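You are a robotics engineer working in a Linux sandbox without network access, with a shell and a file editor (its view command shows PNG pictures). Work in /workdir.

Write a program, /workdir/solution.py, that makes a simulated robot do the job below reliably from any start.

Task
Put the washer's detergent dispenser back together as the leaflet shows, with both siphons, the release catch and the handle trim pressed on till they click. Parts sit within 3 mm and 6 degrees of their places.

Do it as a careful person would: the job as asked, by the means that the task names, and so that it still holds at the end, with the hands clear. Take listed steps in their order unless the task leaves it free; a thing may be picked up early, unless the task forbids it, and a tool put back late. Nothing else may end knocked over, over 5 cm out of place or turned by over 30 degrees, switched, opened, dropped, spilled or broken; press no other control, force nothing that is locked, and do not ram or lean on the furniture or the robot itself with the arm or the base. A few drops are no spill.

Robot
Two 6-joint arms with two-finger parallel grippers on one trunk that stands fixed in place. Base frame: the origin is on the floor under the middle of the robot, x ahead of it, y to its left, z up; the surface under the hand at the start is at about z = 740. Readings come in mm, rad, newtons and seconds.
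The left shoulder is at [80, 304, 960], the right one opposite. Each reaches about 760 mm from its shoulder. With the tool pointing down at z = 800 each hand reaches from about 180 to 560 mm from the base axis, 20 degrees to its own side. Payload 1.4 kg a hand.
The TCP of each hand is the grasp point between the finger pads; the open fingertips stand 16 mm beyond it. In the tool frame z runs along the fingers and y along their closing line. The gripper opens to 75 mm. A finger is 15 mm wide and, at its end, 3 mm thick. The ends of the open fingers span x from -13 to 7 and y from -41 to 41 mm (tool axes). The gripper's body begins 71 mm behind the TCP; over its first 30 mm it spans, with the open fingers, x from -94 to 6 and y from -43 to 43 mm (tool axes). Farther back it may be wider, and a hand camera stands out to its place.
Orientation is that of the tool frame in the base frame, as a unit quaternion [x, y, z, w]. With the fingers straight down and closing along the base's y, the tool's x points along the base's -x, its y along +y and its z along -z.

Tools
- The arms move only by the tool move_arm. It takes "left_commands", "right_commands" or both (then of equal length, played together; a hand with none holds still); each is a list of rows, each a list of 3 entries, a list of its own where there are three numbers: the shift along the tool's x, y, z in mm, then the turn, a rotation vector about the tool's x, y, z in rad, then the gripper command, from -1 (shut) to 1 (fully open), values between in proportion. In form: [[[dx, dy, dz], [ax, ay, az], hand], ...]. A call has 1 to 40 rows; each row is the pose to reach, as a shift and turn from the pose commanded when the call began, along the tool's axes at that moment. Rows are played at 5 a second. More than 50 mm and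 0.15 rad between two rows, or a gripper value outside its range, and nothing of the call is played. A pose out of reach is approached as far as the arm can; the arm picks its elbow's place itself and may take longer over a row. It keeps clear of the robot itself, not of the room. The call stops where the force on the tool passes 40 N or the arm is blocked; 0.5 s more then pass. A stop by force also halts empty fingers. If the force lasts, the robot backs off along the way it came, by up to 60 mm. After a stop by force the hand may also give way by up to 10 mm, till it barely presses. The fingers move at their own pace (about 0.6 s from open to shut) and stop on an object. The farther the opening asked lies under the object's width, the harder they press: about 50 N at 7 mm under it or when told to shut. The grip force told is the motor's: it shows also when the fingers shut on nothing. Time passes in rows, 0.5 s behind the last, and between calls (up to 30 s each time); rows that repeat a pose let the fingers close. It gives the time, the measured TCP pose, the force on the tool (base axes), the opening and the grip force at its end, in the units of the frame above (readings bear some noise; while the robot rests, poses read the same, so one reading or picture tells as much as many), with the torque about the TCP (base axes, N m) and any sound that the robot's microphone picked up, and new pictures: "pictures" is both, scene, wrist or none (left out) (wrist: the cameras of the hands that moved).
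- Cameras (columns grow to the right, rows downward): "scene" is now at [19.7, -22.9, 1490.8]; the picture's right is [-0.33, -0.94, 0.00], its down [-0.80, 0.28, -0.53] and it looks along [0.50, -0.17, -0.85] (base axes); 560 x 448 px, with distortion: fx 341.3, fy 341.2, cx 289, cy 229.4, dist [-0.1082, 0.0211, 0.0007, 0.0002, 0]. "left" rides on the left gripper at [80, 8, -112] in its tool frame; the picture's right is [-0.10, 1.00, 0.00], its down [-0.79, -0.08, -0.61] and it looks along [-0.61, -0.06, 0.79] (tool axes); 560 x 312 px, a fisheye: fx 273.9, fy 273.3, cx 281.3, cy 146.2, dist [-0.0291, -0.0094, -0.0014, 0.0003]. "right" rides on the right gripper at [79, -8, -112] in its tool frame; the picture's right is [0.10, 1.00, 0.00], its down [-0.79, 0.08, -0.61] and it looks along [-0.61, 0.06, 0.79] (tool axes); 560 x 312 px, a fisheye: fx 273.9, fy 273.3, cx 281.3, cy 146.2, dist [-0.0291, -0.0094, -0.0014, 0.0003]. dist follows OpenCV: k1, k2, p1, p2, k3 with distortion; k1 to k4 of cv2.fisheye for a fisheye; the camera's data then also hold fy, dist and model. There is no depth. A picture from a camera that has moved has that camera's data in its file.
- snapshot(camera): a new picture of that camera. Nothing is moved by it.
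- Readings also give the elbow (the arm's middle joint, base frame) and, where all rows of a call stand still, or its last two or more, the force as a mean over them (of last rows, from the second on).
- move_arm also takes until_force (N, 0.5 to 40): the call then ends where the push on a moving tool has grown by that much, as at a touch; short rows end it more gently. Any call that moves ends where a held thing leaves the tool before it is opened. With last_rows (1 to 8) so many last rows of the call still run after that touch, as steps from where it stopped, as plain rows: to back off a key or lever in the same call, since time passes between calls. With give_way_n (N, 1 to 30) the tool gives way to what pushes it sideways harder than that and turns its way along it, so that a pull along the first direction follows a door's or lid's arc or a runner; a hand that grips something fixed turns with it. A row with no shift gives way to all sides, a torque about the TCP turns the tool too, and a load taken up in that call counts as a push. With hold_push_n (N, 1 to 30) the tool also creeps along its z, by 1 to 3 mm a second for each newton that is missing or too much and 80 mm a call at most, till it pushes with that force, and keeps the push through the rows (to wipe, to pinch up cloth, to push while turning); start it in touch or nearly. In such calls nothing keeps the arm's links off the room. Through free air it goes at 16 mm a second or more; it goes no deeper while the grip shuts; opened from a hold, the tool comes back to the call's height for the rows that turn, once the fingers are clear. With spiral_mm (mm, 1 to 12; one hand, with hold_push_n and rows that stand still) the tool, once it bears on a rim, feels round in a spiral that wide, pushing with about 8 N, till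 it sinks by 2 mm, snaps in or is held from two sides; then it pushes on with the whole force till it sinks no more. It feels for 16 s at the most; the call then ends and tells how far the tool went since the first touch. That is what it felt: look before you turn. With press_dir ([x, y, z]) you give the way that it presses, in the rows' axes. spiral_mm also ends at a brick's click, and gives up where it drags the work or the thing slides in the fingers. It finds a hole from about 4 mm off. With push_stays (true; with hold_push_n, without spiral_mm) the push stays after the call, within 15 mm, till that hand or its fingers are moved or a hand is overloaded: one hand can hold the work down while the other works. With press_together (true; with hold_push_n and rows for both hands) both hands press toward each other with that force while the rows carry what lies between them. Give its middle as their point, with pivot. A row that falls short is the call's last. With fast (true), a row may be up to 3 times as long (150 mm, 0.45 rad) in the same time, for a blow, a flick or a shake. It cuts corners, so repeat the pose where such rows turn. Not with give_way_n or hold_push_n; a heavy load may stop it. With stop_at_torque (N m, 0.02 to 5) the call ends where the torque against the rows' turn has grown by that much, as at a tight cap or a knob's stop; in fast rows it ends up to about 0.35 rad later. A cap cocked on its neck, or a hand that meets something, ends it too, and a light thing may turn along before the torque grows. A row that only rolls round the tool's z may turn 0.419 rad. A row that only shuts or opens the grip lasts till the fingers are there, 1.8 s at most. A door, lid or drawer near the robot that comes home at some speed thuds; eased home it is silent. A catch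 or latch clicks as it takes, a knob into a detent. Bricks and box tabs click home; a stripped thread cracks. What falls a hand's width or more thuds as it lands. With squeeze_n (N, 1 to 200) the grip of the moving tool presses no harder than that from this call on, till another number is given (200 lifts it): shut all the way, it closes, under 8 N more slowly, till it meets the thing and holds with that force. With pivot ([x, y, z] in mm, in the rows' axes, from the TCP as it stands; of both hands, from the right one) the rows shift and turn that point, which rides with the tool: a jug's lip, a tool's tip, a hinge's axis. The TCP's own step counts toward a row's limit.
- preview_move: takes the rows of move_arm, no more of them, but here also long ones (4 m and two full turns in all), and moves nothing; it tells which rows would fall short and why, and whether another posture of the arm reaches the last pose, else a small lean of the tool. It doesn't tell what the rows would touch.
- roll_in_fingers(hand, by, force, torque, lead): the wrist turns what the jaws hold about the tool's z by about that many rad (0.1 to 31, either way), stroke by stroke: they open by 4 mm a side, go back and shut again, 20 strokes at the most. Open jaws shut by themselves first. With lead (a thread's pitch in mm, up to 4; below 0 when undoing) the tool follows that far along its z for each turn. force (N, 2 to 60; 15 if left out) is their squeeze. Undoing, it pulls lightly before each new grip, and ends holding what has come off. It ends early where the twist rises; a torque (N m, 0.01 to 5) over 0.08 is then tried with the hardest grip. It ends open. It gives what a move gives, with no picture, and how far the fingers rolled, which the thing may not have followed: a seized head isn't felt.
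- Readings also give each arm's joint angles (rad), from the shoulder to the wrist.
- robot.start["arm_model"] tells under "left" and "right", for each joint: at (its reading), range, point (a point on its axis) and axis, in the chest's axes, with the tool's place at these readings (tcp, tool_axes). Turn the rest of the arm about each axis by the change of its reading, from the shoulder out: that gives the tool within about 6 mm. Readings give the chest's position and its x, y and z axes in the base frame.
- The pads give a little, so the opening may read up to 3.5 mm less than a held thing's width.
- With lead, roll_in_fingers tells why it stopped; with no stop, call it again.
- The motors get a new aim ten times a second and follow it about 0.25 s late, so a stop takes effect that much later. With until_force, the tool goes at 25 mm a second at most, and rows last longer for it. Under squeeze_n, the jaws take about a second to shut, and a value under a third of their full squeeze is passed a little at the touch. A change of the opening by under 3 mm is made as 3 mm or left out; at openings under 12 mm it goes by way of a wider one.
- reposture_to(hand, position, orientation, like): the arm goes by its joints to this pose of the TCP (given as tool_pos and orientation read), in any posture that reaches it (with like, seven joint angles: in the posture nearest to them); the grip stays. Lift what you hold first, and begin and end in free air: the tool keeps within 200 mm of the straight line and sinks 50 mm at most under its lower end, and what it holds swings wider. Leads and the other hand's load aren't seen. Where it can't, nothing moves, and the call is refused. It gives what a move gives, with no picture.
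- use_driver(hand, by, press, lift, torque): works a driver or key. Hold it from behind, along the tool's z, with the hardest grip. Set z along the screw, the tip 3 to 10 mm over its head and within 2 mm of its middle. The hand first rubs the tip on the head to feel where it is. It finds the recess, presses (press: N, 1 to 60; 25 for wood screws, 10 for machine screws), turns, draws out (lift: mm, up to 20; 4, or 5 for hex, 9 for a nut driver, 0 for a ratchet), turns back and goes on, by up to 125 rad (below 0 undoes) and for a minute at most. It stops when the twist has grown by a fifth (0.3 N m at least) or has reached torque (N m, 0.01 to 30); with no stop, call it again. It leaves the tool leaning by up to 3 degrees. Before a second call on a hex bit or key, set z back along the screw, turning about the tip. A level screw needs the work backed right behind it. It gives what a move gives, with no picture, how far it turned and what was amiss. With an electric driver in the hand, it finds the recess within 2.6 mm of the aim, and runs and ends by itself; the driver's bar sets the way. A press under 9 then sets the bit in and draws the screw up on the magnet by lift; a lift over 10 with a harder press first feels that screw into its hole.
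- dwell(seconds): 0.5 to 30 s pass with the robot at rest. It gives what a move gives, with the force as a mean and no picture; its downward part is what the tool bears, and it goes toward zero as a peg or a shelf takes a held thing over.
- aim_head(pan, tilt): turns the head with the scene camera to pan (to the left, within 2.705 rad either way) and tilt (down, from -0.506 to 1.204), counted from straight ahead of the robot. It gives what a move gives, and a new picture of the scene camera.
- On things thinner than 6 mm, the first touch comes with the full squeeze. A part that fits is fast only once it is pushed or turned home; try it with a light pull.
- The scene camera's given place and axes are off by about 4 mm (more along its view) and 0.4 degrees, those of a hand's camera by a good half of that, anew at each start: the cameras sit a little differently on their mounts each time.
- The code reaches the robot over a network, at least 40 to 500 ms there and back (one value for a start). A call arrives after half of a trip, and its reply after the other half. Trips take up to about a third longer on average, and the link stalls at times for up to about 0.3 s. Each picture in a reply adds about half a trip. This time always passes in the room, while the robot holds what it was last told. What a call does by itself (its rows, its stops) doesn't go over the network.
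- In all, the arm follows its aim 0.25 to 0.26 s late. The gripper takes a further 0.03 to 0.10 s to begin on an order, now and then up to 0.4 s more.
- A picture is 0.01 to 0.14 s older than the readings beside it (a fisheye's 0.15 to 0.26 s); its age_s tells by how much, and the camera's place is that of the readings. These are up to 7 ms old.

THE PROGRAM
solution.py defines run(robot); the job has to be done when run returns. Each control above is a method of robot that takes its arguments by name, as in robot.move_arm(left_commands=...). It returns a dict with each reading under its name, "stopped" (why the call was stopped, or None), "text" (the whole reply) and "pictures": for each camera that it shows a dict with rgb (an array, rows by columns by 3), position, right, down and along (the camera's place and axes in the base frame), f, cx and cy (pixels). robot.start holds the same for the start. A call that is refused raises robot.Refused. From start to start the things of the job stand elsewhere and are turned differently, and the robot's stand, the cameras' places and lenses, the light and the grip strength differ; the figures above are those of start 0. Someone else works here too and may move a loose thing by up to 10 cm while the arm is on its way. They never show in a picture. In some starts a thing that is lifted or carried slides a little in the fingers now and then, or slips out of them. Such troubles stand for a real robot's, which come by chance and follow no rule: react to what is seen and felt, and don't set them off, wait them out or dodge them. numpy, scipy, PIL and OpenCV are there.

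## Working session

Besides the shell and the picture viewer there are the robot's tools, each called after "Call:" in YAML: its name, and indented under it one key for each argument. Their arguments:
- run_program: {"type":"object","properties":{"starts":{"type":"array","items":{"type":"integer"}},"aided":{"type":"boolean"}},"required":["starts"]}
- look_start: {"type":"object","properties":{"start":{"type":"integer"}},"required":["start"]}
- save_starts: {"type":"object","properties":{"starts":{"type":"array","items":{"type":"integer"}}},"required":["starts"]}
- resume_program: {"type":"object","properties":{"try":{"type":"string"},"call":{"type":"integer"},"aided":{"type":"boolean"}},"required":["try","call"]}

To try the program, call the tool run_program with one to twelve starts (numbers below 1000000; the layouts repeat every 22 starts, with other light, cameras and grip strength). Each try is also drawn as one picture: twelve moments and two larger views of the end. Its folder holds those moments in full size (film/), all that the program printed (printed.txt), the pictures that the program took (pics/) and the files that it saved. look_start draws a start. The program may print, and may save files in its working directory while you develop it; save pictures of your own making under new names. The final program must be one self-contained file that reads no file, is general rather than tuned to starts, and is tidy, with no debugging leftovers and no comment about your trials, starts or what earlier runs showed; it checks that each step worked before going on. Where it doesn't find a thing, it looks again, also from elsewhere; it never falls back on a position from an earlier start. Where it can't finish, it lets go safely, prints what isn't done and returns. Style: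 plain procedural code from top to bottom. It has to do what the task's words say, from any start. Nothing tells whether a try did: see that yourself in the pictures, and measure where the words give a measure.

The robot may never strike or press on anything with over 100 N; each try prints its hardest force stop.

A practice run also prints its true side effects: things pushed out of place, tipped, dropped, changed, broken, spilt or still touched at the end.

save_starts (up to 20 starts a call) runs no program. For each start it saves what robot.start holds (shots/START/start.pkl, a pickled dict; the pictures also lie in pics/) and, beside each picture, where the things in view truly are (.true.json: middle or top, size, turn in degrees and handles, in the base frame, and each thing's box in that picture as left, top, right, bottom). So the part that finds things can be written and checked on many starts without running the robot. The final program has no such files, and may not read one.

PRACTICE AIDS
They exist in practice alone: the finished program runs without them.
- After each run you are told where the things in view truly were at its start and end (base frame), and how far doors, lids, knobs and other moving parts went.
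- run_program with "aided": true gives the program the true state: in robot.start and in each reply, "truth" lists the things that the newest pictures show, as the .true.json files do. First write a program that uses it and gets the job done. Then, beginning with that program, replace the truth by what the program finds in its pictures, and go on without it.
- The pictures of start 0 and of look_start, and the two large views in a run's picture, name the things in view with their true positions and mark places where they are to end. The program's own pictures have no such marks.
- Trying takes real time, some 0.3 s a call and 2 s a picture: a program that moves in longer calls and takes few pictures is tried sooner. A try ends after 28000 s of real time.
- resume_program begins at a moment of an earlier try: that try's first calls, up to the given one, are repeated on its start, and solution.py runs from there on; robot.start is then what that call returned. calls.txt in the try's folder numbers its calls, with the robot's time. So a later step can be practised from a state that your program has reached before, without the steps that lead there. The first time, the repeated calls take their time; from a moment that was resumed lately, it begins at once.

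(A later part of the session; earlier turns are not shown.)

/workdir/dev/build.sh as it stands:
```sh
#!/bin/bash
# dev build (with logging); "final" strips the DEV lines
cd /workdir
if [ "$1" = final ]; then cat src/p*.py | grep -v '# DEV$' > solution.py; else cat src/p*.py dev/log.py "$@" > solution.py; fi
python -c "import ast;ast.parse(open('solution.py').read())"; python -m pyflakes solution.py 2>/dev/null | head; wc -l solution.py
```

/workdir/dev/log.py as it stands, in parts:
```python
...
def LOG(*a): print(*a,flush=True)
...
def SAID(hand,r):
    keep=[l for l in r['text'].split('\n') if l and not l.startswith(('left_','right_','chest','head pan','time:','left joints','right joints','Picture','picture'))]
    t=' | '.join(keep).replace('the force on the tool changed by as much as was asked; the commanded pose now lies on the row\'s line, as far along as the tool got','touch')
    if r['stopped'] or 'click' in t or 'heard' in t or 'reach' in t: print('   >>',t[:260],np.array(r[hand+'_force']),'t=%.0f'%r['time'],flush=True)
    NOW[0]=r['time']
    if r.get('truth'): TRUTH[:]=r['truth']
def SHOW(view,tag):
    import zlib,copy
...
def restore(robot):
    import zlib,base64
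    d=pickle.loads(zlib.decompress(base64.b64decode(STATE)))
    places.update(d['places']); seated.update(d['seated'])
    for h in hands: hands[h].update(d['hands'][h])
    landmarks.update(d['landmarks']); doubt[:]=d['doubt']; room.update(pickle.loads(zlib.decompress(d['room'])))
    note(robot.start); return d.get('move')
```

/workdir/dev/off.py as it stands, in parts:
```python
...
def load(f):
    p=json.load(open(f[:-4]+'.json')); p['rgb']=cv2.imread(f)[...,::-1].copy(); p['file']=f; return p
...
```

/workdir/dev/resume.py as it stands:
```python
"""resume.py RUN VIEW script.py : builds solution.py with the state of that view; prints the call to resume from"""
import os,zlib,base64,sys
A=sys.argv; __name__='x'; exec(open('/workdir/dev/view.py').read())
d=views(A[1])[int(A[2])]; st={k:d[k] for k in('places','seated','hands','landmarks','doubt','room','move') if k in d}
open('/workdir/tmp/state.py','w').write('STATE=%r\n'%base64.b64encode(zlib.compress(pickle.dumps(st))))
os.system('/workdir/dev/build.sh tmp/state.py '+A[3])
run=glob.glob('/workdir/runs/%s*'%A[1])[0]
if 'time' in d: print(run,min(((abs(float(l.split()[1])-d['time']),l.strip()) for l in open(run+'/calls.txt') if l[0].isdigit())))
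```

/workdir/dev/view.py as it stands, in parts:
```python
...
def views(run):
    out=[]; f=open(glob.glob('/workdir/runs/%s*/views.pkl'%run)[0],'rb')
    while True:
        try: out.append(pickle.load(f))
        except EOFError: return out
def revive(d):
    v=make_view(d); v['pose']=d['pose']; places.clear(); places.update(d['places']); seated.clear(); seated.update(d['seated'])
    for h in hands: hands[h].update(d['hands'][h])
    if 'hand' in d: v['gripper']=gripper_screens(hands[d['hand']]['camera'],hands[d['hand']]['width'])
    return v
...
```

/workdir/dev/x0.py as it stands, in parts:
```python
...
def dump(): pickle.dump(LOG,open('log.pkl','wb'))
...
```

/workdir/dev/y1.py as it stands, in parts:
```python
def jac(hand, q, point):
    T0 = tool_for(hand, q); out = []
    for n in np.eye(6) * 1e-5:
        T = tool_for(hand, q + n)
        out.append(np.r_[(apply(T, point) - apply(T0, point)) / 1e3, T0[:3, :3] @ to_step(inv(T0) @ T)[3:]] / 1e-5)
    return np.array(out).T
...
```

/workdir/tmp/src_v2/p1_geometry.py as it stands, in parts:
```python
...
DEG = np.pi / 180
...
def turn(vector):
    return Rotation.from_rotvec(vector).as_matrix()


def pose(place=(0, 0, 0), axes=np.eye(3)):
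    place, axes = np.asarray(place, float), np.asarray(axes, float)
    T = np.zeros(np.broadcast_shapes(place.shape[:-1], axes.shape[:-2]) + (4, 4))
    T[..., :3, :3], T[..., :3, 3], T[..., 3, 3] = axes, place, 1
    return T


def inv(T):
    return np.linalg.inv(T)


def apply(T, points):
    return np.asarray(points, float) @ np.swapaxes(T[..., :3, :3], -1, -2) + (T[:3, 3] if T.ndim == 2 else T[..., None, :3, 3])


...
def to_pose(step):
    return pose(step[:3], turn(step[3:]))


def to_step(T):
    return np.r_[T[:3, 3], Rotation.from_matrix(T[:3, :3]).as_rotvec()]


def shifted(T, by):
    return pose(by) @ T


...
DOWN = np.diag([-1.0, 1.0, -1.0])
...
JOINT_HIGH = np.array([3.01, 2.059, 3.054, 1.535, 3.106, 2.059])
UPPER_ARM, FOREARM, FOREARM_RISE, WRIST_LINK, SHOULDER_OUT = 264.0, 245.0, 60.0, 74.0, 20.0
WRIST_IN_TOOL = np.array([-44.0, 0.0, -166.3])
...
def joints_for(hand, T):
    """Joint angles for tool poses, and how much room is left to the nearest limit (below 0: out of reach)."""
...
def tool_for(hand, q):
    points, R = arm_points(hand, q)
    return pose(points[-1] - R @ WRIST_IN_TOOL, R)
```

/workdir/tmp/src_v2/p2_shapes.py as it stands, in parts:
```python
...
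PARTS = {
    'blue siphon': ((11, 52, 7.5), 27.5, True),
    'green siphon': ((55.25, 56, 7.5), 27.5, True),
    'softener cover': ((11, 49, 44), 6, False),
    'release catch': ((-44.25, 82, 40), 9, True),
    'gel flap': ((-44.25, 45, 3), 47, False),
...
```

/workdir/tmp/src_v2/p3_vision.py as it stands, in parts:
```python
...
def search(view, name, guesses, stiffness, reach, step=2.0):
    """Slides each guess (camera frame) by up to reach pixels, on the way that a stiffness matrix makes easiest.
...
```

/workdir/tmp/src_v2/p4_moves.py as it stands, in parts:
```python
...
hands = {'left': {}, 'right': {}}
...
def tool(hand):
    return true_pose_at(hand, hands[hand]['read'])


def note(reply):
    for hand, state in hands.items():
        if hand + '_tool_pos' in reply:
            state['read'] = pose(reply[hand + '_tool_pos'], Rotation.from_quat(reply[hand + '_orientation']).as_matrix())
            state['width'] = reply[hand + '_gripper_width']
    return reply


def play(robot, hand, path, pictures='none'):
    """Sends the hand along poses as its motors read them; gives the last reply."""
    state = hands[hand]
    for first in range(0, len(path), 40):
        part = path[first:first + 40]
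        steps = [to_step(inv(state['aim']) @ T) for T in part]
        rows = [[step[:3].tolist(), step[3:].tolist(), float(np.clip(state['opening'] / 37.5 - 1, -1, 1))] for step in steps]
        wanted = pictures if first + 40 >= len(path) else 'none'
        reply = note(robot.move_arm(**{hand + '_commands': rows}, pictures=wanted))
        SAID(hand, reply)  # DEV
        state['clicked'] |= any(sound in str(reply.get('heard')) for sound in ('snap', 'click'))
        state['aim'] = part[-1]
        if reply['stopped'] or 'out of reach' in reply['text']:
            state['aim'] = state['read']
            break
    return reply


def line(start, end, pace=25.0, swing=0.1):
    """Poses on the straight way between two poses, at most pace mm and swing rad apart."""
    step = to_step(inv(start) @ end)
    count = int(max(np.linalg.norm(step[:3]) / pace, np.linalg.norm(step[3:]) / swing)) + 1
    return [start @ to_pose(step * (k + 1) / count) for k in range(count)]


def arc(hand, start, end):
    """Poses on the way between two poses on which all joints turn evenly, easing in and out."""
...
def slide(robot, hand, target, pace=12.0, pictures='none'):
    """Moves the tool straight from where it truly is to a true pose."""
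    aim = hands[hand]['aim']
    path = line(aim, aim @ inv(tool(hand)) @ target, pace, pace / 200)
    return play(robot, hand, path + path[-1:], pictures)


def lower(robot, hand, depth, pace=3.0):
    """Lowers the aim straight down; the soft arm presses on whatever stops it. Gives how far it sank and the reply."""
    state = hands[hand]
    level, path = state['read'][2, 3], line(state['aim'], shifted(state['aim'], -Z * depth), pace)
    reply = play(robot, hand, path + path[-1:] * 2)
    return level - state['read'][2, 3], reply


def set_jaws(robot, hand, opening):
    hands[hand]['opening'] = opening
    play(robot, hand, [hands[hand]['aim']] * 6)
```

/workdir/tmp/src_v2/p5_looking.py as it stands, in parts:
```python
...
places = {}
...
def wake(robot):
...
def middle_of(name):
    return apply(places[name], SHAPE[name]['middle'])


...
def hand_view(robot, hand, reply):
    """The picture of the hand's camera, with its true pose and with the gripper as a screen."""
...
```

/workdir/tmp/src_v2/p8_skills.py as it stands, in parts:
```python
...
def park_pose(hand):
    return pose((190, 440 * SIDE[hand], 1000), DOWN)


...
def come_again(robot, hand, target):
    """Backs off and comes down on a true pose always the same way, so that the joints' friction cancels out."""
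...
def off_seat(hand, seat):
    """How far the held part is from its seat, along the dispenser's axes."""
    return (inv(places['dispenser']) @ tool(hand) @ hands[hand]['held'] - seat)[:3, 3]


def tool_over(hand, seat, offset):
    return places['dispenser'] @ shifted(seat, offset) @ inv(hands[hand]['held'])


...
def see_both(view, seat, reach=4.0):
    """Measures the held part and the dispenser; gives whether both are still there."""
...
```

Call:
resume_program:
  try: "runs/022_start3"
  call: 95
  aided: true

```text
start 3: the program ran to its end; ended at 392 s after 31 calls; force stops 0; side effects: none; picture: runs/023_start3/film.png
truly, at the start (base frame, mm): detergent dispenser middle [607.0, -45.0, 768.0], turned -87.0 degrees; gel flap middle [485.0, 254.0, 779.0], turned -103.0 degrees; bleach baffle middle [462.0, 156.0, 779.0], turned -103.0 degrees; softener cover middle [528.0, -300.0, 753.0], turned -162.0 degrees; front panel middle [556.0, 314.0, 781.0], turned 65.0 degrees; blue siphon middle [402.0, -3.0, 749.0], turned -168.0 degrees; green siphon middle [462.0, -192.0, 749.0], turned 49.0 degrees; release catch middle [391.0, -265.0, 751.0], turned -23.0 degrees; handle trim middle [699.0, -233.0, 747.0], turned -66.0 degrees; slotted rest middle [513.0, 196.0, 750.0], turned -103.0 degrees; drying mat middle [597.0, -45.0, 741.0], turned -87.0 degrees
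truly, at the end (base frame, mm): detergent dispenser middle [319.0, -40.0, 765.0], turned 0.0 degrees; gel flap middle [485.0, 254.0, 779.0], turned -103.0 degrees; bleach baffle middle [462.0, 156.0, 779.0], turned -103.0 degrees; softener cover middle [528.0, -300.0, 753.0], turned -162.0 degrees; front panel middle [556.0, 314.0, 781.0], turned 65.0 degrees; blue siphon middle [331.0, 12.0, 765.0], turned -143.0 degrees; green siphon middle [462.0, -192.0, 749.0], turned 49.0 degrees; release catch middle [391.0, -265.0, 751.0], turned -23.0 degrees; handle trim middle [699.0, -233.0, 747.0], turned -66.0 degrees
   >> heard: snap [-2.3  1.3 11.8] t=358
0 K 70.7 off -0.00 rms 0.195 range 1.07
1 K 68.6 off 0.52 rms 0.397 range 2.32
2 K 25.9 off 1.34 rms 0.482 range 1.77
3 K 6.1 off -0.16 rms 0.207 range 0.86
4 K 7.9 off 0.03 rms 0.088 range 0.64
5 K 8.2 off -0.00 rms 0.058 range 0.43
4 [-0.1  1.   5.6] [-0.12, -0.21, 0.0] -0.9 [ 4.9 -8.8  7.3][ 2.2 -0.  -0.6]
7 [ 1.4  2.1 10.4] [-0.06, -0.49, -0.08] -1.5 [  9.6 -16.3  18.5][ 3.8  0.6 -0.6]
10 [ 1.3  2.1 15.5] [-0.16, -0.14, 0.01] -2.2 [ 14.5 -24.1  29.4][ 5.3  1.2 -0.7]
13 [ 2.3  0.8 19.7] [-0.19, -0.12, -0.06] -2.8 [ 19.7 -32.1  39.9][ 6.8  1.8 -0.7]
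16 [ 1.8  1.7 23.9] [-0.17, -0.23, -0.07] -4.1 [ 25.1 -40.3  50.1][ 8.3  2.4 -0.8]
19 [ 0.5  0.6 27.3] [-0.13, -0.24, -0.05] -5.4 [ 30.8 -48.8  59.8][ 9.8  3.  -0.9]
22 [ 0.9  2.1 30. ] [-0.22, -0.12, 0.0] -9.7 [ 36.7 -57.5  69.2][11.3  3.6 -1.1]
25 [ 1.1  1.3 34. ] [-0.19, -0.32, -0.08] -10.4 [ 42.9 -66.5  78.1][12.9  4.3 -1.2]
   >> stops so far: 1 | stopped in row 4 (right hand): the arm was blocked (hand on something outside); the commanded pose is now the measured one [0.5 1.5 1. ] t=377
28 [0.5 1.5 1. ] [-0.03, -0.01, -0.04] 0.1 [ 49.1 -75.6  86.6][14.4  4.9 -1.4]
   >> right hand out of reach, approached as far as the arm can: row 1 (row 1: the arm can't take that pose from this posture; short by 0.0 mm and 0.052 rad) | stops so far: 1 [1.2 0.9 0.6] t=381
aim-read [-10.   11.2 -18.5][-0.1 -0.2  0.1]
desynced [-8.7 10.4 11.4][-0.2 -0.2  0.1]
0.8999999999999773 01, 1.588, 0.792]
right_elbow: [192.2, -163.0, 1161.8]
chest position: [0.1, 0.2, 959.9]
chest axes: [[1.0, 0.0, 0.0], [0.0, 1.0, 0.0], [0.0, 0.0, 1.0]]
head pan, tilt: [-0.002, 0.979]
stops so far: 1 resynced [-1.   0.8 -4. ][-0.2 -0.3 -0.1]
parked [1.2 1.4 0.2][-0.3 -0.1  0. ]
```

```bash
cd /workdir && cat > tmp/k2.py <<'E'
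import sys; __name__='x'; exec(open('/workdir/dev/view.py').read()); exec(open('dev/y1.py').read())
import re
d=views('022_start3')[59]; revive(d); hand='right'; base=hands[hand]['aim']; read=hands[hand]['read']
rows=[l for l in open('runs/023_start3/printed.txt') if re.match(r'\d+ \[',l)][:7]
for K in ([80,80,80,10,10,10],[80,80,80,40,10,10],[80,80,40,10,10,10]):
  print(K)
  for l in rows[::2]:
    v=np.array(re.findall(r'-?\d+\.?\d*',l),float); T=base@to_pose(np.r_[v[8:11],v[11:14]*DEG]); R=shifted(read,Z*v[7])
    q=joints_for(hand,R)[0]; w=-np.linalg.solve(jac(hand,q,np.zeros(3)).T,np.array(K)*(joints_for(hand,T)[0]-q))
    print('  ',w,v[1:7])
print(joints_for(hand,read)[0])
E
python tmp/k2.py
```

```text
[80, 80, 80, 10, 10, 10]
   [ 5.81  5.05  6.34 -1.18  1.45  0.21] [-0.1   1.    5.6  -0.12 -0.21  0.  ]
   [16.21 15.76 15.37 -3.78  3.89  0.69] [ 1.3   2.1  15.5  -0.16 -0.14  0.01]
   [27.18 27.12 24.06 -6.54  6.47  1.21] [ 1.8   1.7  23.9  -0.17 -0.23 -0.07]
   [38.1  38.41 30.52 -9.21  9.07  1.71] [ 0.9   2.1  30.   -0.22 -0.12  0.  ]
[80, 80, 80, 40, 10, 10]
   [ 6.99  6.27  7.95 -1.87  2.05  0.26] [-0.1   1.    5.6  -0.12 -0.21  0.  ]
   [18.86 18.48 18.92 -5.33  5.23  0.82] [ 1.3   2.1  15.5  -0.16 -0.14  0.01]
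   [31.3  31.36 29.57 -8.96  8.56  1.41] [ 1.8   1.7  23.9  -0.17 -0.23 -0.07]
   [ 43.06  43.5   37.   -12.09  11.58   1.95] [ 0.9   2.1  30.   -0.22 -0.12  0.  ]
[80, 80, 40, 10, 10, 10]
   [ 0.9  -0.02  5.21  0.04  0.32 -0.02] [-0.1   1.    5.6  -0.12 -0.21  0.  ]
   [ 3.17  2.27 12.39 -0.53  0.88  0.09] [ 1.3   2.1  15.5  -0.16 -0.14  0.01]
   [ 5.89  5.11 19.35 -1.24  1.55  0.22] [ 1.8   1.7  23.9  -0.17 -0.23 -0.07]
   [ 9.29  8.61 24.7  -2.03  2.39  0.37] [ 0.9   2.1  30.   -0.22 -0.12  0.  ]
[0.8  0.81 1.46 0.85 1.57 0.79]
```

```bash
cd /workdir && cat >> tmp/k2.py <<'E'
for l in rows:
    v=np.array(re.findall(r'-?\d+\.?\d*',l),float); T=base@to_pose(np.r_[v[8:11],v[11:14]*DEG]); R=shifted(read,Z*v[7])
    q=joints_for(hand,R)[0]; tau=-jac(hand,q,np.zeros(3)).T@v[1:7]; dq=joints_for(hand,T)[0]-q
    print(tau,dq/DEG,(tau/dq)[1:4])
E
python tmp/k2.py | tail -7; grep -h -m1 -A3 'joint angles' runs/023_start3/*.txt | head
```

```text
[-0.29  2.35  1.39  0.06  0.07 -0.04] [ 0.22  1.39  1.51 -1.06  1.79 -0.16] [96.71 52.77 -3.24]
[-0.03  4.78  3.23  0.6   0.01 -0.17] [ 0.24  2.34  2.73 -1.65  2.49 -0.1 ] [117.17  67.71 -20.94]
[-0.15  6.44  3.89  0.13  0.37 -0.09] [ 0.23  3.23  4.03 -2.36  3.11 -0.15] [114.3   55.31  -3.18]
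[ 0.58  8.    4.59 -0.08  0.23 -0.1 ] [ 0.22  4.12  5.35 -3.07  3.74 -0.09] [111.27  49.23   1.49]
[ 0.2   9.78  5.61 -0.03  0.46 -0.15] [ 0.22  4.97  6.58 -3.67  4.37 -0.11] [112.82  48.82   0.53]
[ 0.05 10.85  5.7  -0.5   0.62 -0.09] [ 0.22  5.79  7.85 -4.26  4.99 -0.11] [107.41  41.58   6.73]
[-0.26 12.    6.53 -0.4   0.85 -0.1 ] [ 0.23  6.31  8.93 -4.37  5.63 -0.18] [109.03  41.87   5.21]
```

```bash
cd /workdir && python - <<'E'
p='src/p4_moves.py'; s=open(p).read()
s=s.replace("""            state['width'] = reply[hand + '_gripper_width']
    return reply
""","""            state['width'], state['joints'] = reply[hand + '_gripper_width'], reply[hand + '_joint angles']
    return reply


def take_aim(robot, hand):
    \"\"\"Commands the pose where the hand is, for after a move that fell short nothing tells what is commanded.\"\"\"
    state = hands[hand]
    state['aim'] = shifted(state['read'], Z * 3)
    try:
        note(robot.reposture_to(hand=hand, position=state['aim'][:3, 3].tolist(), like=list(state['joints']),
                                orientation=Rotation.from_matrix(state['aim'][:3, :3]).as_quat().tolist()))
    except robot.Refused:
        LOG('reposture refused')  # DEV
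        state['aim'] = state['read']
""")
s=s.replace("""        if reply['stopped'] or 'out of reach' in reply['text']:
            state['aim'] = state['read']
            break
""","""        state['short'] = bool(reply['stopped']) or 'out of reach' in reply['text']
        if state['short']:
            take_aim(robot, hand)
            break
""")
s=s.replace("""def set_jaws(""","""def bearing(hand, T, newtons, point):
    \"\"\"The pose to command so that the soft arm, held up at a pose, bears straight down at a point of the tool.\"\"\"
    q = joints_for(hand, T)[0]
    levers = np.array([apply(tool_for(hand, q + nudge) - tool_for(hand, q), point)[2] / 1e-4 for nudge in np.eye(6) * 1e-4])
    return tool_for(hand, q - newtons * levers / JOINT_STIFFNESS)


def set_jaws(""")
open(p,'w').write(s)
p='src/p1_geometry.py'; s=open(p).read()
s=s.replace("""UPPER_ARM, FOREARM,""","""JOINT_STIFFNESS = np.array([80, 105, 48, 9, 9, 9]) * 1e3  # N mm per rad
UPPER_ARM, FOREARM,""",1)
open(p,'w').write(s)
p='dev/log.py'; s=open(p).read()
s=s.replace("""    NOW[0]=r['time']
""","""    NOW[0]=r['time']
    with open('calls.pkl','ab') as f: pickle.dump(dict(hand=hand,time=r['time'],aim=globals().get('SENT'),read=hands[hand]['read'],force=r[hand+'_force'],torque=r[hand+'_ft_torque'],width=hands[hand]['width'],load=hands[hand]['load']),f)
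""")
open(p,'w').write(s)
p='src/p4_moves.py'; s=open(p).read()
s=s.replace("""        SAID(hand, reply)  # DEV
""","""        globals()['SENT'] = part[-1]; SAID(hand, reply)  # DEV
""")
open(p,'w').write(s)
E
python -c "
import pickle;r=pickle.load(open('shots/0/start.pkl','rb'));print([k for k in r if 'joint' in k], r.get('left_joint angles'))"
grep -n -A14 'plan release catch' runs/022_start3/printed.txt | tail -8 | cut -c1-120; grep -n 'plan handle trim' -A12 runs/022_start7/printed.txt | cut -c1-150 | head -42
```

```text
['left_joint angles', 'right_joint angles'] [-0.208, 0.12, 0.0, 1.656, 1.374, 1.578, -0.208]
181-#101   ins 0.97 0.95 [ 0.2  1.8 11.9] [ 0.1  0.1 -0.1] hand 18.1 [-0.2  0.  -0.7][-0.  -0.1  0. ]
182-#102   ins 0.95 0.92 [-0.7 -1.  14. ] [-0.  -0.   0.1] hand 18.1 [-0.2 -0.  -0.2][ 0.  -0.1 -0. ]
183-#103   ins 0.96 0.90 [ 0.7  0.4 13.2] [-0.1 -0.   0.2] hand 18.1 [-0.2  0.1 -0.2][ 0.  -0.1 -0. ]
184-#104   felt [ 1.2  1.  10.3] entry 9
185-  ins 0.95 0.90 [ 0.6 -0.7  8.7] [-0.1 -0.   0.2] hand 18.1 [-0.  -0.   0.3][ 0.1 -0.  -0.1]
186-#105   ins 0.95 0.95 [-0.3 -0.7 14.9] [-0.  -0.1 -0.6] hand 18.1 [-0.1 -0.   0. ][ 0. -0.  0.]
187-#106   ins 0.95 0.82 [ 0.4 -0.3 11.8] [-0.  -0.1  0.1] hand 18.1 [-0.1  0.  -0.4][-0. -0. -0.]
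188-#107   felt [0.7 0.2 9. ] entry 9
248:#160 plan handle trim 6.0 right w16+25 lean 41->39 skew 26 roll 47->-22 m 0.37 0.30 to [ 340. -405.] up [0. 0. 1.] yaw -90 gap 24
249-  pick 0.93 [21.4 -6.2 38.2][ 0.1 -0.2  0.6] anchor [ 6.3 -2.7  4. ]
250-#161   pick 0.94 [11.  -0.7 16.8][-0.5 -0.  -0.2] anchor [ 7.1 -1.8  5.3]
251-#162   pick 0.88 [ 3.1 -0.2 -2.1][ 0.5  0.5 -0.1] anchor [ 4.9 -0.7  4.8]
252-#163   pick 0.93 [3.8 0.6 2.6][ 0.1 -0.2 -0.3] anchor [5.5 0.2 4.7]
253-#164   pick 0.91 [ 0.5  1.3 -1.2][-0.5  0.  -0.3] anchor [6.1 1.7 4.8]
254-#165   shut 15.5 [ 2.1 -0.  -1.4][-0.  -1.9 -0. ]
255-  lifted 0.73 15.5 [ 2.4  0.5 -0.7][ 0.1 -2.   0.1]
256-#166   over spot 0.74 15.2 [0.3 0.2 0.9][ 0.1 -0.2  0. ]
257-#167   down [-8.8  5.  -5. ][ 1.4  1.9 -0. ]
258-#168 inspect handle trim right 0.98 [ 344.9 -407.9  747.1] [-0. -0.  1.]
259:#169 plan handle trim 0.5 right w16+24 lean 0->0 skew 0 roll -18->-47 m 0.99 0.80 to SEAT up [ 0. -0.  1.] yaw 8 gap 9
260-  pick 0.99 [-2.5  0.2 46.5][ 0.1 -0.5 -0.4] anchor [ 1.3 -0.4  0.1]
261-#170   pick 0.92 [-1.4 -0.2 22.1][0.  0.4 0.3] anchor [ 1.5 -0.8  0.1]
262-#171   pick 0.79 [-0.7 -0.5 -0.1][0.  0.1 0.5] anchor [ 0.7 -1.1  0.1]
263-#172   shut 15.2 [-0.7 -0.  -0.1][-0.   0.1 -0. ]
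264-  lifted 0.65 15.2 [-0.7 -0.   0. ][0.  0.1 0. ]
265-#173   ins 0.88 0.77 [-0.6  1.2 35.7] [-0.5 -0.6  0.4] hand 14.9 [ 0.1 -0.7  1.1][ 0.1  0.2 -0.3]
266-#174     slid? 0.51 0.55 [-1.  -0.6 -0.4][ 0.2 -4.7  0.2]
267-  ins 0.94 0.51 [ 2.3 -2.3 14.6] [-0.   0.2  0.4] hand 14.9 [ 0.2 -0.6  1. ][ 0.1 -0.1 -0.2]
268-#175     slid? 0.51 0.48 [0.5 0.3 1. ][ -0.2 -22.8   0.4]
269-  ins 0.96 0.51 [-1.  -2.1 10.5] [ 0.   0.3 -0.1] hand 14.9 [ 0.2 -0.5  1. ][ 0.1 -0.2 -0.2]
270-#176   ins 0.95 0.62 [-0.2  1.  10.6] [-0.1 -0.2  0.1] hand 14.9 [ 0.2 -0.8  1.3][ 0.1  0.2 -0.3]
271-#177     slid? 0.49 0.67 [-1.4 -0.8 -1. ][ 0.2 -4.8  0.3]
--
332:#204 plan handle trim 0.5 right w16+24 lean 0->0 skew 0 roll -17->-49 m 1.00 0.77 to SEAT up [-0.  0.  1.] yaw -170 gap 9
333-  pick 1.00 [-2.1  1.3 47.7][ 0.3 -0.5 -0.7] anchor [1.6 0.3 0.1]
334-#205   pick 0.86 [-2.4  0.  20.4][-0.2  0.7 -0.2] anchor [1.9 0.6 0.2]
335-#206   pick 0.80 [-0.8 -1.3 -0.9][ 0.1 -0.2  0.4] anchor [0.6 0.1 0.1]
336-#207   shut 15.2 [-0.8 -0.  -0.9][-0.  -0.2 -0. ]
337-  lifted 0.61 15.2 [-1.  -0.1 -1.6][ 0.  -0.3  0.1]
338-#208   ins 0.97 0.73 [ 2.3  1.4 37.3] [ 0.1 -0.3  0.2] hand 15.2 [-0.1 -0.6  0.1][ 0.1 -0.1 -0.2]
339-#209   ins 0.94 0.62 [ 1.9  0.6 10.4] [ 0.7 -0.7  0.8] hand 15.2 [ 0.  -0.5  0.2][ 0.1 -0.3 -0.1]
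340-#210   ins 0.88 0.71 [-3.  -1.2 10.6] [ 0.5 -0.2  0. ] hand 15.2 [ 0.  -0.4  0.2][ 0.1 -0.4 -0.1]
341-#211     slid? 0.59 0.58 [ 0.   0.2 -0.3][ -0.1 -24.8   0.1]
342-  ins 0.97 0.59 [ 0.   0.1 11.6] [-0.1  0.1  0. ] hand 15.2 [ 0.  -0.5  0.3][ 0.1 -0.3 -0.1]
343-#212   felt [-0.6  0.9  7.4] entry 7
344-  ins 0.96 0.61 [-0.3  0.5  7.4] [-0.2 -0.1  0. ] hand 15.2 [ 0.  -0.1 -0. ][ 0.  -0.2  0. ]
```

```bash
cd /workdir && cat > tmp/t3.py <<'E'
import sys; A=sys.argv; __name__='x'; exec(open('/workdir/dev/view.py').read())
TN={'dispenser':'detergent dispenser','rest':'slotted rest'}
for run in A[1:]:
  V=views(run); print('==',run); last=None
  for i,d in enumerate(V):
    if 'hand' not in d: continue
    v=revive(d); h=v['hand']; n=hands[h]['load']
    if not n: last=None; continue
    tr={t['name']:t for t in d['truth']}
    if TN.get(n,n) not in tr: continue
    e=middle_of(n)-tr[TN.get(n,n)]['centre']
    if v['tag']=='lifted': print('\n%d %s w%.1f'%(i,n[:9],hands[h]['width']),e.round(),end=''); k=0; continue
    k+=1
    if v['tag']=='over': print(' over w%.1f'%hands[h]['width'],e.round(),end='')
    if v['tag']=='ins' and k in(1,2,3) and TN['dispenser'] in tr: print(' rel w%.1f'%hands[h]['width'],(places['dispenser'][:3,:3].T@(e-(middle_of('dispenser')-tr[TN['dispenser']]['centre']))).round(),end='')
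  print()
E
python tmp/t3.py 022_start7 022_start24 022_start3 022_start16 | sed 's/\. / /g; s/\.\]/]/g; s/  */ /g'
```

```text
== 022_start7

9 dispenser w5.9 [ 2 -2 2] over w5.9 [ 2 -6 3]
26 blue siph w17.2 [-0 -0 2] over w16.8 [ 4 -4 -0]
34 blue siph w16.8 [ 2 -1 -1] over w16.8 [ 3 -3 5]
43 blue siph w16.5 [ 1 -4 1] rel w16.5 [-1 1 1] rel w16.5 [-0 1 1] rel w16.5 [-0 1 1]
57 green sip w16.8 [ 1 -1 7] over w16.8 [ 1 -4 -5]
64 green sip w16.8 [-0 -2 2] rel w16.8 [3 1 2] rel w16.8 [3 1 2] rel w16.8 [3 1 3]
75 softener w5.0 [7 3 4] over w5.0 [ 7 -4 -2]
84 softener w5.0 [ 4 -3 1] rel w5.0 [ 0 1 -2] rel w5.0 [ 0 1 -2] rel w5.3 [-0 1 -2]
98 release c w29.4 [-1 -1 -1] rel w29.0 [-0 1 -2] rel w29.0 [-0 2 -2] rel w29.0 [-0 1 -3]
110 gel flap w3.0 [-1 5 0] rel w3.0 [-1 0 3] rel w3.0 [-0 0 4] rel w3.0 [-1 0 4] over w3.0 [-1 5 5]
125 gel flap w3.0 [ 0 5 -0] rel w3.0 [ 1 0 -2] rel w3.0 [ 0 -0 -1] rel w3.0 [ 0 -0 -1]
138 bleach ba w3.0 [-0 4 1] rel w3.0 [-1 -0 1] rel w3.0 [-1 -0 0] rel w3.0 [-1 0 1]
152 front pan w15.5 [-1 3 -0] rel w15.2 [1 1 2] rel w15.2 [1 1 3] rel w15.2 [1 1 2]
166 handle tr w15.5 [ 1 2 -15] over w15.2 [ 12 -12 3]
173 handle tr w15.2 [-0 -4 1] rel w14.9 [2 0 1] rel w14.9 [2 0 2] rel w14.9 [ 2 -0 2] over w15.2 [ 3 -7 3]
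208 handle tr w15.2 [-0 -4 1] rel w15.2 [2 0 1] rel w15.2 [ 1 3 -0] rel w15.2 [ 1 3 -1]
== 022_start24

15 blue siph w16.8 [-4 -1 -1] over w16.8 [-3 -3 1]
23 blue siph w16.6 [-1 -3 0] rel w16.6 [-2 1 -2] rel w16.6 [-2 0 -3] rel w16.6 [-1 1 -3] over w16.6 [-5 3 -6]
38 blue siph w16.6 [ 1 -3 1] over w16.6 [-2 -1 -2]
47 blue siph w16.6 [-0 -3 1] rel w16.6 [ 0 -1 0] rel w16.6 [-1 -0 -1] rel w16.6 [ 0 -0 -0]
60 green sip w16.6 [ 8 -4 1] over w16.6 [-3 -4 4]
67 green sip w16.8 [ 2 -1 -1] over w16.8 [-2 -3 1]
74 green sip w16.6 [-2 -4 1] rel w16.6 [-1 0 -2] rel w16.6 [-1 0 -2] over w16.6 [-3 -2 1]
83 green sip w16.6 [-2 -2 2] rel w16.6 [-1 1 -2] rel w16.6 [-1 1 -3] rel w16.6 [-1 1 -2]
95 softener w5.1 [-0 -2 2] rel w5.1 [ 0 1 -2] rel w5.1 [ 1 2 -3] rel w5.1 [-0 2 -2]
108 release c w18.1 [ 1 -2 1] rel w18.1 [ 1 -0 -2] rel w18.1 [ 1 -0 0] rel w17.9 [ 1 1 -1]
130 gel flap w3.0 [ 3 -0 0] rel w3.0 [-1 1 -2] rel w3.0 [-0 1 -2] rel w3.0 [-1 0 -2]
143 bleach ba w3.0 [ 0 -3 -0] rel w3.0 [-0 1 -2] rel w3.0 [ 1 -0 -1] rel w3.0 [ 1 0 -1]
155 front pan w15.3 [ 3 -0 1] over w15.3 [ 3 -6 2]
164 front pan w15.5 [ 0 -6 1] rel w15.5 [-1 0 -1] rel w15.5 [-1 -0 -1] rel w15.5 [-0 0 -1]
179 handle tr w15.2 [ 2 -6 0] rel w15.2 [-3 3 -3] rel w15.2 [-2 2 -3] rel w15.2 [-3 2 -4]
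== 022_start3

11 blue siph w16.9 [-2 1 -0] over w16.9 [-0 -1 0]
19 dispenser w6.1 [2 2 1] over w6.1 [-1 3 0]
27 blue siph w16.9 [-2 0 -1] over w16.9 [-2 -0 -0]
47 blue siph w16.7 [-4 2 1] over w16.7 [-4 4 3]
56 blue siph w16.9 [-2 -1 0] rel w16.9 [-1 1 1] rel w16.9 [-1 -0 0] rel w16.9 [-1 -1 -0]
67 green sip w16.9 [-2 1 3] over w16.9 [-5 -2 5]
74 green sip w16.9 [-3 -1 1] rel w16.9 [-1 1 0] rel w16.9 [-1 2 -0] rel w16.9 [-1 1 -0]
88 softener w4.9 [-1 0 0] rel w4.9 [-1 -0 -1] rel w4.9 [-0 0 -0] rel w4.9 [-0 1 0]
100 release c w18.1 [-2 0 0] rel w18.1 [-1 -1 2] rel w18.1 [-0 -0 2] rel w18.1 [-0 -1 1]
131 gel flap w3.0 [1 3 1] rel w3.0 [ 1 1 -1] rel w3.0 [ 1 0 -2] rel w3.0 [-0 0 -2]
143 bleach ba w3.2 [ 2 2 -0] rel w3.2 [0 1 0] rel w3.2 [ 0 1 -1] rel w3.2 [-0 0 -1]
159 front pan w15.6 [ 3 9 -2] rel w15.6 [ 5 1 -3] rel w15.6 [ 5 0 -3] rel w15.6 [ 5 1 -3]
182 handle tr w15.4 [ 1 -2 -1] over w15.2 [-3 -3 -2]
189 handle tr w15.2 [-1 -3 -1] rel w15.2 [1 0 0] rel w15.2 [ 1 -0 0] rel w15.2 [ 1 -1 0]
== 022_start16

10 handle tr w15.1 [-1 -1 1] over w15.1 [-1 3 -2]
17 dispenser w6.0 [ 0 -1 4] over w6.0 [-0 1 2]
24 dispenser w5.7 [-1 2 3] over w5.7 [-0 2 3]
31 dispenser w6.5 [-0 15 2] over w6.5 [-1 14 2]
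44 blue siph w16.9 [-3 0 1] over w16.9 [-3 1 3]
53 blue siph w16.9 [2 4 5] over w16.9 [-3 -1 -1]
62 blue siph w16.6 [-1 0 2] rel w16.6 [-1 -0 2] rel w16.6 [0 1 1] rel w16.6 [-0 1 2] over w16.6 [ 7 -2 -4]
76 blue siph w16.6 [-0 1 -0] rel w16.6 [-2 0 -0] rel w16.6 [-1 -0 0] rel w16.6 [-1 -0 1] over w16.6 [-1 -5 -6]
93 green sip w16.9 [1 1 3] over w16.9 [-5 -0 2]
101 green sip w16.9 [-1 0 0] rel w16.9 [-3 0 -1] rel w16.9 [-2 1 -1] rel w16.9 [-2 1 -1]
124 softener w4.9 [-4 2 3] rel w4.9 [-1 -4 -3] rel w4.9 [-1 -4 -3] rel w4.9 [-1 -4 -3] over w4.9 [-4 0 5]
161 release c w17.9 [-2 0 -1] rel w17.9 [-2 0 -0] rel w17.9 [-2 -1 -0] rel w17.9 [-2 0 -0]
174 gel flap w3.1 [-1 1 -1] rel w3.1 [-0 -2 -1] rel w3.1 [-1 -1 -1] rel w3.1 [-0 0 -1]
183 bleach ba w3.1 [1 1 2] rel w3.1 [-0 -1 -0] rel w3.1 [ 0 -1 0] rel w3.1 [-0 -1 0]
193 front pan w15.3 [-2 1 -0] rel w15.3 [ 0 -0 -1] rel w15.3 [-0 -0 -1] rel w15.3 [-0 -0 -1]
206 handle tr w15.1 [-1 3 -0] rel w15.1 [-1 -1 -2] rel w15.1 [-2 -1 -1] rel w15.1 [-1 -1 -1]
```

```bash
cd /workdir && cat > dev/y2.py <<'E'
def rose(radius, first, count):
    angles = first + np.arange(count) * (np.pi + np.pi / count)
    ends = np.vstack([np.zeros(3), np.c_[np.cos(angles), np.sin(angles), 0 * angles] * radius, np.zeros(3)])
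    return np.vstack([np.linspace(a, b, 5)[1:] for a, b in zip(ends, ends[1:])])
def run(robot):
    move = restore(robot); hand = move['hand']; st = hands[hand]; seat = move['goal']; entry = PARTS[move['name']][1]; st['clicked'] = False
    D = places['dispenser'][:3, :3]; foot = st['held'][:3, 3]
    def touch(off):
        come_again(robot, hand, tool_over(hand, seat, np.r_[off, entry + 4]))
        hov = st['aim']; h = off_seat(hand, seat); lower(robot, hand, h[2] - entry + 4); o = off_seat(hand, seat)
        return shifted(hov, -Z * (h[2] - o[2])), o
    c, o = touch((5, 5)); print('touch', o)
    for F in (2.0, 4.0):
        b = bearing(hand, c, F, foot); play(robot, hand, [b] * 3); print('F', F, off_seat(hand, seat))
        for R in (3, 6, 9):
            out = []
            for d in (X, -X, Y, -Y):
                T = shifted(b, D @ d * R); r = play(robot, hand, line(st['aim'], T, 3) + [T]); out.append(off_seat(hand, seat) - o * (1, 1, 0))
            print(' R', R, *out, np.array(r[hand + '_force']))
            if out[-1][2] < entry - 4: break
        play(robot, hand, [c] * 2); slide(robot, hand, shifted(tool(hand), Z * 16)); see_both(hand_view(robot, hand, {}), seat); c, o = touch((5, 5))
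    slide(robot, hand, shifted(tool(hand), Z * 16))
    for F in (2.0, 4.0):
      for off in ((2.5, 0), (-2.5, 0), (0, 2), (0, -3), (3, 2), (-4, -2)):
        see_both(hand_view(robot, hand, {}), seat)
        c, o = touch(off); b = bearing(hand, c, F, foot); out = [o]
        for R in (3, 5, 7, 9, 11):
            if out[-1][2] < entry - 4.5: break
            play(robot, hand, [b] + [shifted(b, s) for s in rose(R, R, 7)] + [b]); out.append(off_seat(hand, seat))
        print('TRIAL', F, off, 'IN' if out[-1][2] < entry - 4.5 else 'no', *out)
        play(robot, hand, [c] * 2); slide(robot, hand, shifted(tool(hand), Z * 18), 6)
        if st['clicked']: return
    for k in range(12): print('.' * 200)
E
python dev/resume.py 022_start3 104 dev/y2.py
```

```text
1653 solution.py
/workdir/runs/022_start3 (0.0, '189 548.5 s move_arm')
```

Call:
resume_program:
  try: "runs/022_start3"
  call: 189

```text
start 3: the program ran to its end; ended at 1034 s after 144 calls; force stops 0; side effects: dd release is still touched; picture: runs/024_start3/film.png
truly, at the start (base frame, mm): detergent dispenser middle [607.0, -45.0, 768.0], turned -87.0 degrees; gel flap middle [485.0, 254.0, 779.0], turned -103.0 degrees; bleach baffle middle [462.0, 156.0, 779.0], turned -103.0 degrees; softener cover middle [528.0, -300.0, 753.0], turned -162.0 degrees; front panel middle [556.0, 314.0, 781.0], turned 65.0 degrees; blue siphon middle [402.0, -3.0, 749.0], turned -168.0 degrees; green siphon middle [462.0, -192.0, 749.0], turned 49.0 degrees; release catch middle [391.0, -265.0, 751.0], turned -23.0 degrees; handle trim middle [699.0, -233.0, 747.0], turned -66.0 degrees; slotted rest middle [513.0, 196.0, 750.0], turned -103.0 degrees; drying mat middle [597.0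, -45.0, 741.0], turned -87.0 degrees
truly, at the end (base frame, mm): detergent dispenser middle [313.0, -37.0, 765.0], turned 0.0 degrees; gel flap middle [485.0, 254.0, 779.0], turned -103.0 degrees; bleach baffle middle [462.0, 156.0, 779.0], turned -103.0 degrees; softener cover middle [324.0, 12.0, 797.0], turned 0.0 degrees; front panel middle [556.0, 314.0, 781.0], turned 65.0 degrees; blue siphon middle [324.0, 15.0, 766.0], turned -144.0 degrees; release catch middle [268.0, 44.0, 809.0], turned -1.0 degrees; handle trim middle [699.0, -233.0, 747.0], turned -66.0 degrees; slotted rest middle [513.0, 196.0, 750.0], turned -103.0 degrees; drying mat middle [597.0, -45.0, 741.0], turned -87.0 degrees
IN [-2.4  0.7  9.4] [-2.2 -0.1  9. ] [-2.  -0.1  9.2] [-1.5 -0.5  8.9] [-3.  -4.   0.9]
........................................................................................................................................................................................................
........................................................................................................................................................................................................
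........................................................................................................................................................................................................
........................................................................................................................................................................................................
........................................................................................................................................................................................................
........................................................................................................................................................................................................
........................................................................................................................................................................................................
........................................................................................................................................................................................................
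........................................................................................................................................................................................................
........................................................................................................................................................................................................
........................................................................................................................................................................................................
........................................................................................................................................................................................................
```

```bash
cd /workdir && grep -v '^\.\.\.' $(ls -d runs/* | tail -1)/printed.txt | sed 's/  */ /g; s/\[ /[/g' | cut -c1-170
```

```text
touch [5. 5.5 10.3]
F 2.0 [5.1 5. 10.3]
 R 3 [1. -0.9 10.3] [-0.9 0.1 10.3] [-0.6 0.1 10.3] [0.7 -0.8 10.4] [0.7 1.5 5. ]
 R 6 [1.4 -1.1 10.5] [-1.2 0.5 10.7] [-1. 0.8 10.5] [0.9 -1.2 10.4] [0.5 1.3 3.9]
 R 9 [2. -0.9 10.4] [-2.4 0.7 11.2] [-1.6 2.5 10.7] [0.3 -0.9 10.8] [0.9 2.1 3.7]
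 ins 0.94 1.00 [2.5 4.1 18.2] [0.1 0.7 -0.3] hand 18.1 [-0.1 0. -0.1][-0. -0.1 -0. ]
#0 F 4.0 [6.6 5.8 9.9]
 R 3 [1.4 -1.4 9.8] [0.1 -0.4 10.1] [0.2 -0.5 9.9] [1.4 -1.5 9.6] [0.7 1.5 5.9]
 R 6 [2. -1.9 9.8] [-0.5 -0.5 10.2] [-0.1 -0.3 9.8] [1.7 -2.1 9.9] [0.5 2.2 5.7]
 R 9 [2.2 -1.9 9.8] [-0.5 -0.3 10.3] [-0.3 -0.2 10. ] [1.8 -2.2 10.1] [0.7 1.6 5.8]
 ins 0.94 0.93 [5.2 3.3 17.3] [-0.3 -0. -0.1] hand 18.1 [-0.1 -0. -0.1][-0. -0. -0.]
#1 ins 0.94 1.00 [5.4 4.7 14.1] [-0.2 -0.1 0.3] hand 18.1 [-0.1 -0. -0.1][-0. -0.1 -0.1]
#2 TRIAL 2.0 (2.5, 0) no [5.6 3.3 10.2] [4.9 3. 10.2] [4.6 3.1 10.2] [3.5 2. 10. ] [5.3 2.2 10.1] [3.6 1.2 10.1]
 ins 0.94 0.93 [3.3 0.8 21.7] [0.2 0. -0.2] hand 18.1 [-0.1 0.1 -0.2][0. -0.1 -0. ]
#3 TRIAL 2.0 (-2.5, 0) no [-1.2 2.3 10.2] [-1.1 1.8 10.2] [-0.6 1.8 10.1] [0. 0.9 9.8] [-1.1 4. 10.1] [-0.7 3.6 10.1]
 ins 0.93 0.95 [-3.6 0.2 19.8] [-0.1 -0.1 -0.1] hand 18.1 [-0.2 0. -0.2][0.1 -0.1 -0. ]
#4 TRIAL 2.0 (0, 2) no [2.5 4. 10.2] [2.8 3.2 10.1] [2.2 3.6 10.1] [2.9 2.9 10. ] [2.4 4. 10.1] [3.8 3.7 10.2]
 ins 0.92 0.95 [1.2 1.2 19.1] [-0.1 -0. 0.1] hand 18.1 [-0.1 0.1 -0.1][-0. -0.1 -0. ]
#5 TRIAL 2.0 (0, -3) IN [0.7 -2. 4.1]
 ins 0.98 0.90 [0.2 -1.3 13.9] [0.1 -0.2 0.1] hand 18.1 [-0.2 -0.1 -0.2][0. -0.1 -0. ]
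#6 TRIAL 2.0 (3, 2) IN [4. 3.5 10.3] [4.8 2.3 10.2] [3.9 2.6 10.3] [3.8 2. 10.2] [3.9 2.3 10. ] [3.9 2.4 2.2]
 ins 0.96 0.93 [-1.7 -3.4 22.1] [-0.1 0.3 1.3] hand 18.1 [-0.2 -0.1 -0.2][0.1 -0.1 -0. ]
#7 TRIAL 2.0 (-4, -2) IN [-1.1 0.4 7.8] [-1.9 -2.2 1.2]
 ins 0.95 0.87 [-0.9 -1.4 17.1] [-0.1 -0.4 -0.6] hand 18.1 [-0.2 -0.1 -0.2][0.1 -0.1 -0. ]
#8 TRIAL 4.0 (2.5, 0) no [4.1 2.2 10. ] [4.6 1.4 9.6] [4.1 1.6 9.6] [4.1 1.2 9.5] [4. 1.4 9.5] [4.2 2.3 9.6]
 ins 0.95 0.92 [1.8 -0.2 18.9] [-0. 0.2 -0.3] hand 18.1 [-0.2 0.1 -0.2][0. -0.1 -0. ]
#9 TRIAL 4.0 (-2.5, 0) no [-0.2 2.9 10.1] [-0.4 2.6 9.7] [0.1 2.6 9.8] [0.1 2.3 9.7] [0.4 2.1 9.7] [0.2 3.7 9.9]
 ins 0.94 0.93 [-2.5 0.2 18.9] [0. -0. -0.1] hand 18.1 [-0.2 0.1 -0.2][0.1 -0.1 -0. ]
#10 TRIAL 4.0 (0, 2) no [1.8 4.7 10. ] [1.7 4.2 9.7] [1.5 4.3 9.7] [1.5 4. 9.8] [1.2 4.1 9.9] [1.6 3.8 9.8]
 ins 0.94 1.00 [0.1 2.5 20.5] [0.5 0. 0.1] hand 18.1 [-0.2 0. -0.1][-0. -0.1 -0. ]
#11 TRIAL 4.0 (0, -3) IN [0.6 -1. 4.1]
 ins 0.98 0.88 [-0.6 -1.8 13. ] [-0.4 0.1 0.2] hand 18.1 [-0.2 0. -0.2][0. -0.1 -0. ]
#12 TRIAL 4.0 (3, 2) no [4.7 2.9 10.2] [4.9 2.2 10.1] [4.7 2.4 10.1] [4.8 1.9 10. ] [4.5 2. 10. ] [4.5 2.9 9.7]
 ins 0.94 1.00 [3.1 0.5 19.1] [-0.1 0.1 -0.3] hand 18.1 [-0.2 0. -0.1][0. -0.1 -0. ]
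#13 TRIAL 4.0 (-4, -2) IN [-2.4 0.7 9.4] [-2.2 -0.1 9. ] [-2. -0.1 9.2] [-1.5 -0.5 8.9] [-3. -4. 0.9]
```

```bash
cd /workdir
cat > dev/y3.py <<'E'
def run(robot):
    wake(robot); hand = 'right'; out = []
    for h in hands: play(robot, h, arc(h, hands[h]['aim'], park_pose(h)))
    st = hands[hand]
    for y in (-450, -250, 0, 100):
      for z in (700, 740, 790):
        for roll, lean in ((0, 0), (50, 0), (-50, 0), (100, 0), (-100, 0), (0, 15), (0, -15)):
            def at(x):
                sw = np.arctan2(y + 300, x - 60); return pose((x, y, z), turn(Z * sw) @ turn(-Y * lean * DEG) @ DOWN @ turn(Z * roll * DEG))
            path = line(st['aim'], shifted(at(400), Z * 150), 150, 0.5) + [at(x) for x in range(400, 149, -10)]
            n = len(path) - 26
            steps = [to_step(inv(st['aim']) @ T) for T in path]
            try: r = robot.preview_move(right_commands=[[s[:3].tolist(), s[3:].tolist(), 0.0] for s in steps])
            except robot.Refused as e: print('refused', e); continue
            out.append((y, z, roll, lean, n, path, r['text']))
    pickle.dump(out, open('prev.pkl', 'wb')); print(out[14][-1][:600])
E
dev/build.sh dev/y3.py
```

```text
1635 solution.py
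```

Call:
run_program:
  starts: [3]

```text
start 3: the program ran to its end; ended at 19 s after 86 calls; force stops 0; side effects: none; picture: runs/025_start3/film.png
truly, at the start (base frame, mm): detergent dispenser middle [607.0, -45.0, 768.0], turned -87.0 degrees; gel flap middle [485.0, 254.0, 779.0], turned -103.0 degrees; bleach baffle middle [462.0, 156.0, 779.0], turned -103.0 degrees; softener cover middle [528.0, -300.0, 753.0], turned -162.0 degrees; front panel middle [556.0, 314.0, 781.0], turned 65.0 degrees; blue siphon middle [402.0, -3.0, 749.0], turned -168.0 degrees; green siphon middle [462.0, -192.0, 749.0], turned 49.0 degrees; release catch middle [391.0, -265.0, 751.0], turned -23.0 degrees; handle trim middle [699.0, -233.0, 747.0], turned -66.0 degrees; slotted rest middle [513.0, 196.0, 750.0], turned -103.0 degrees; drying mat middle [597.0, -45.0, 741.0], turned -87.0 degrees
truly, at the end (base frame, mm): detergent dispenser middle [607.0, -45.0, 768.0], turned -87.0 degrees; gel flap middle [485.0, 254.0, 779.0], turned -103.0 degrees; bleach baffle middle [462.0, 156.0, 779.0], turned -103.0 degrees; softener cover middle [528.0, -300.0, 753.0], turned -162.0 degrees; front panel middle [556.0, 314.0, 781.0], turned 65.0 degrees; blue siphon middle [402.0, -3.0, 749.0], turned -168.0 degrees; green siphon middle [462.0, -192.0, 749.0], turned 49.0 degrees; release catch middle [391.0, -265.0, 751.0], turned -23.0 degrees; handle trim middle [699.0, -233.0, 747.0], turned -66.0 degrees
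every row is in reach
```

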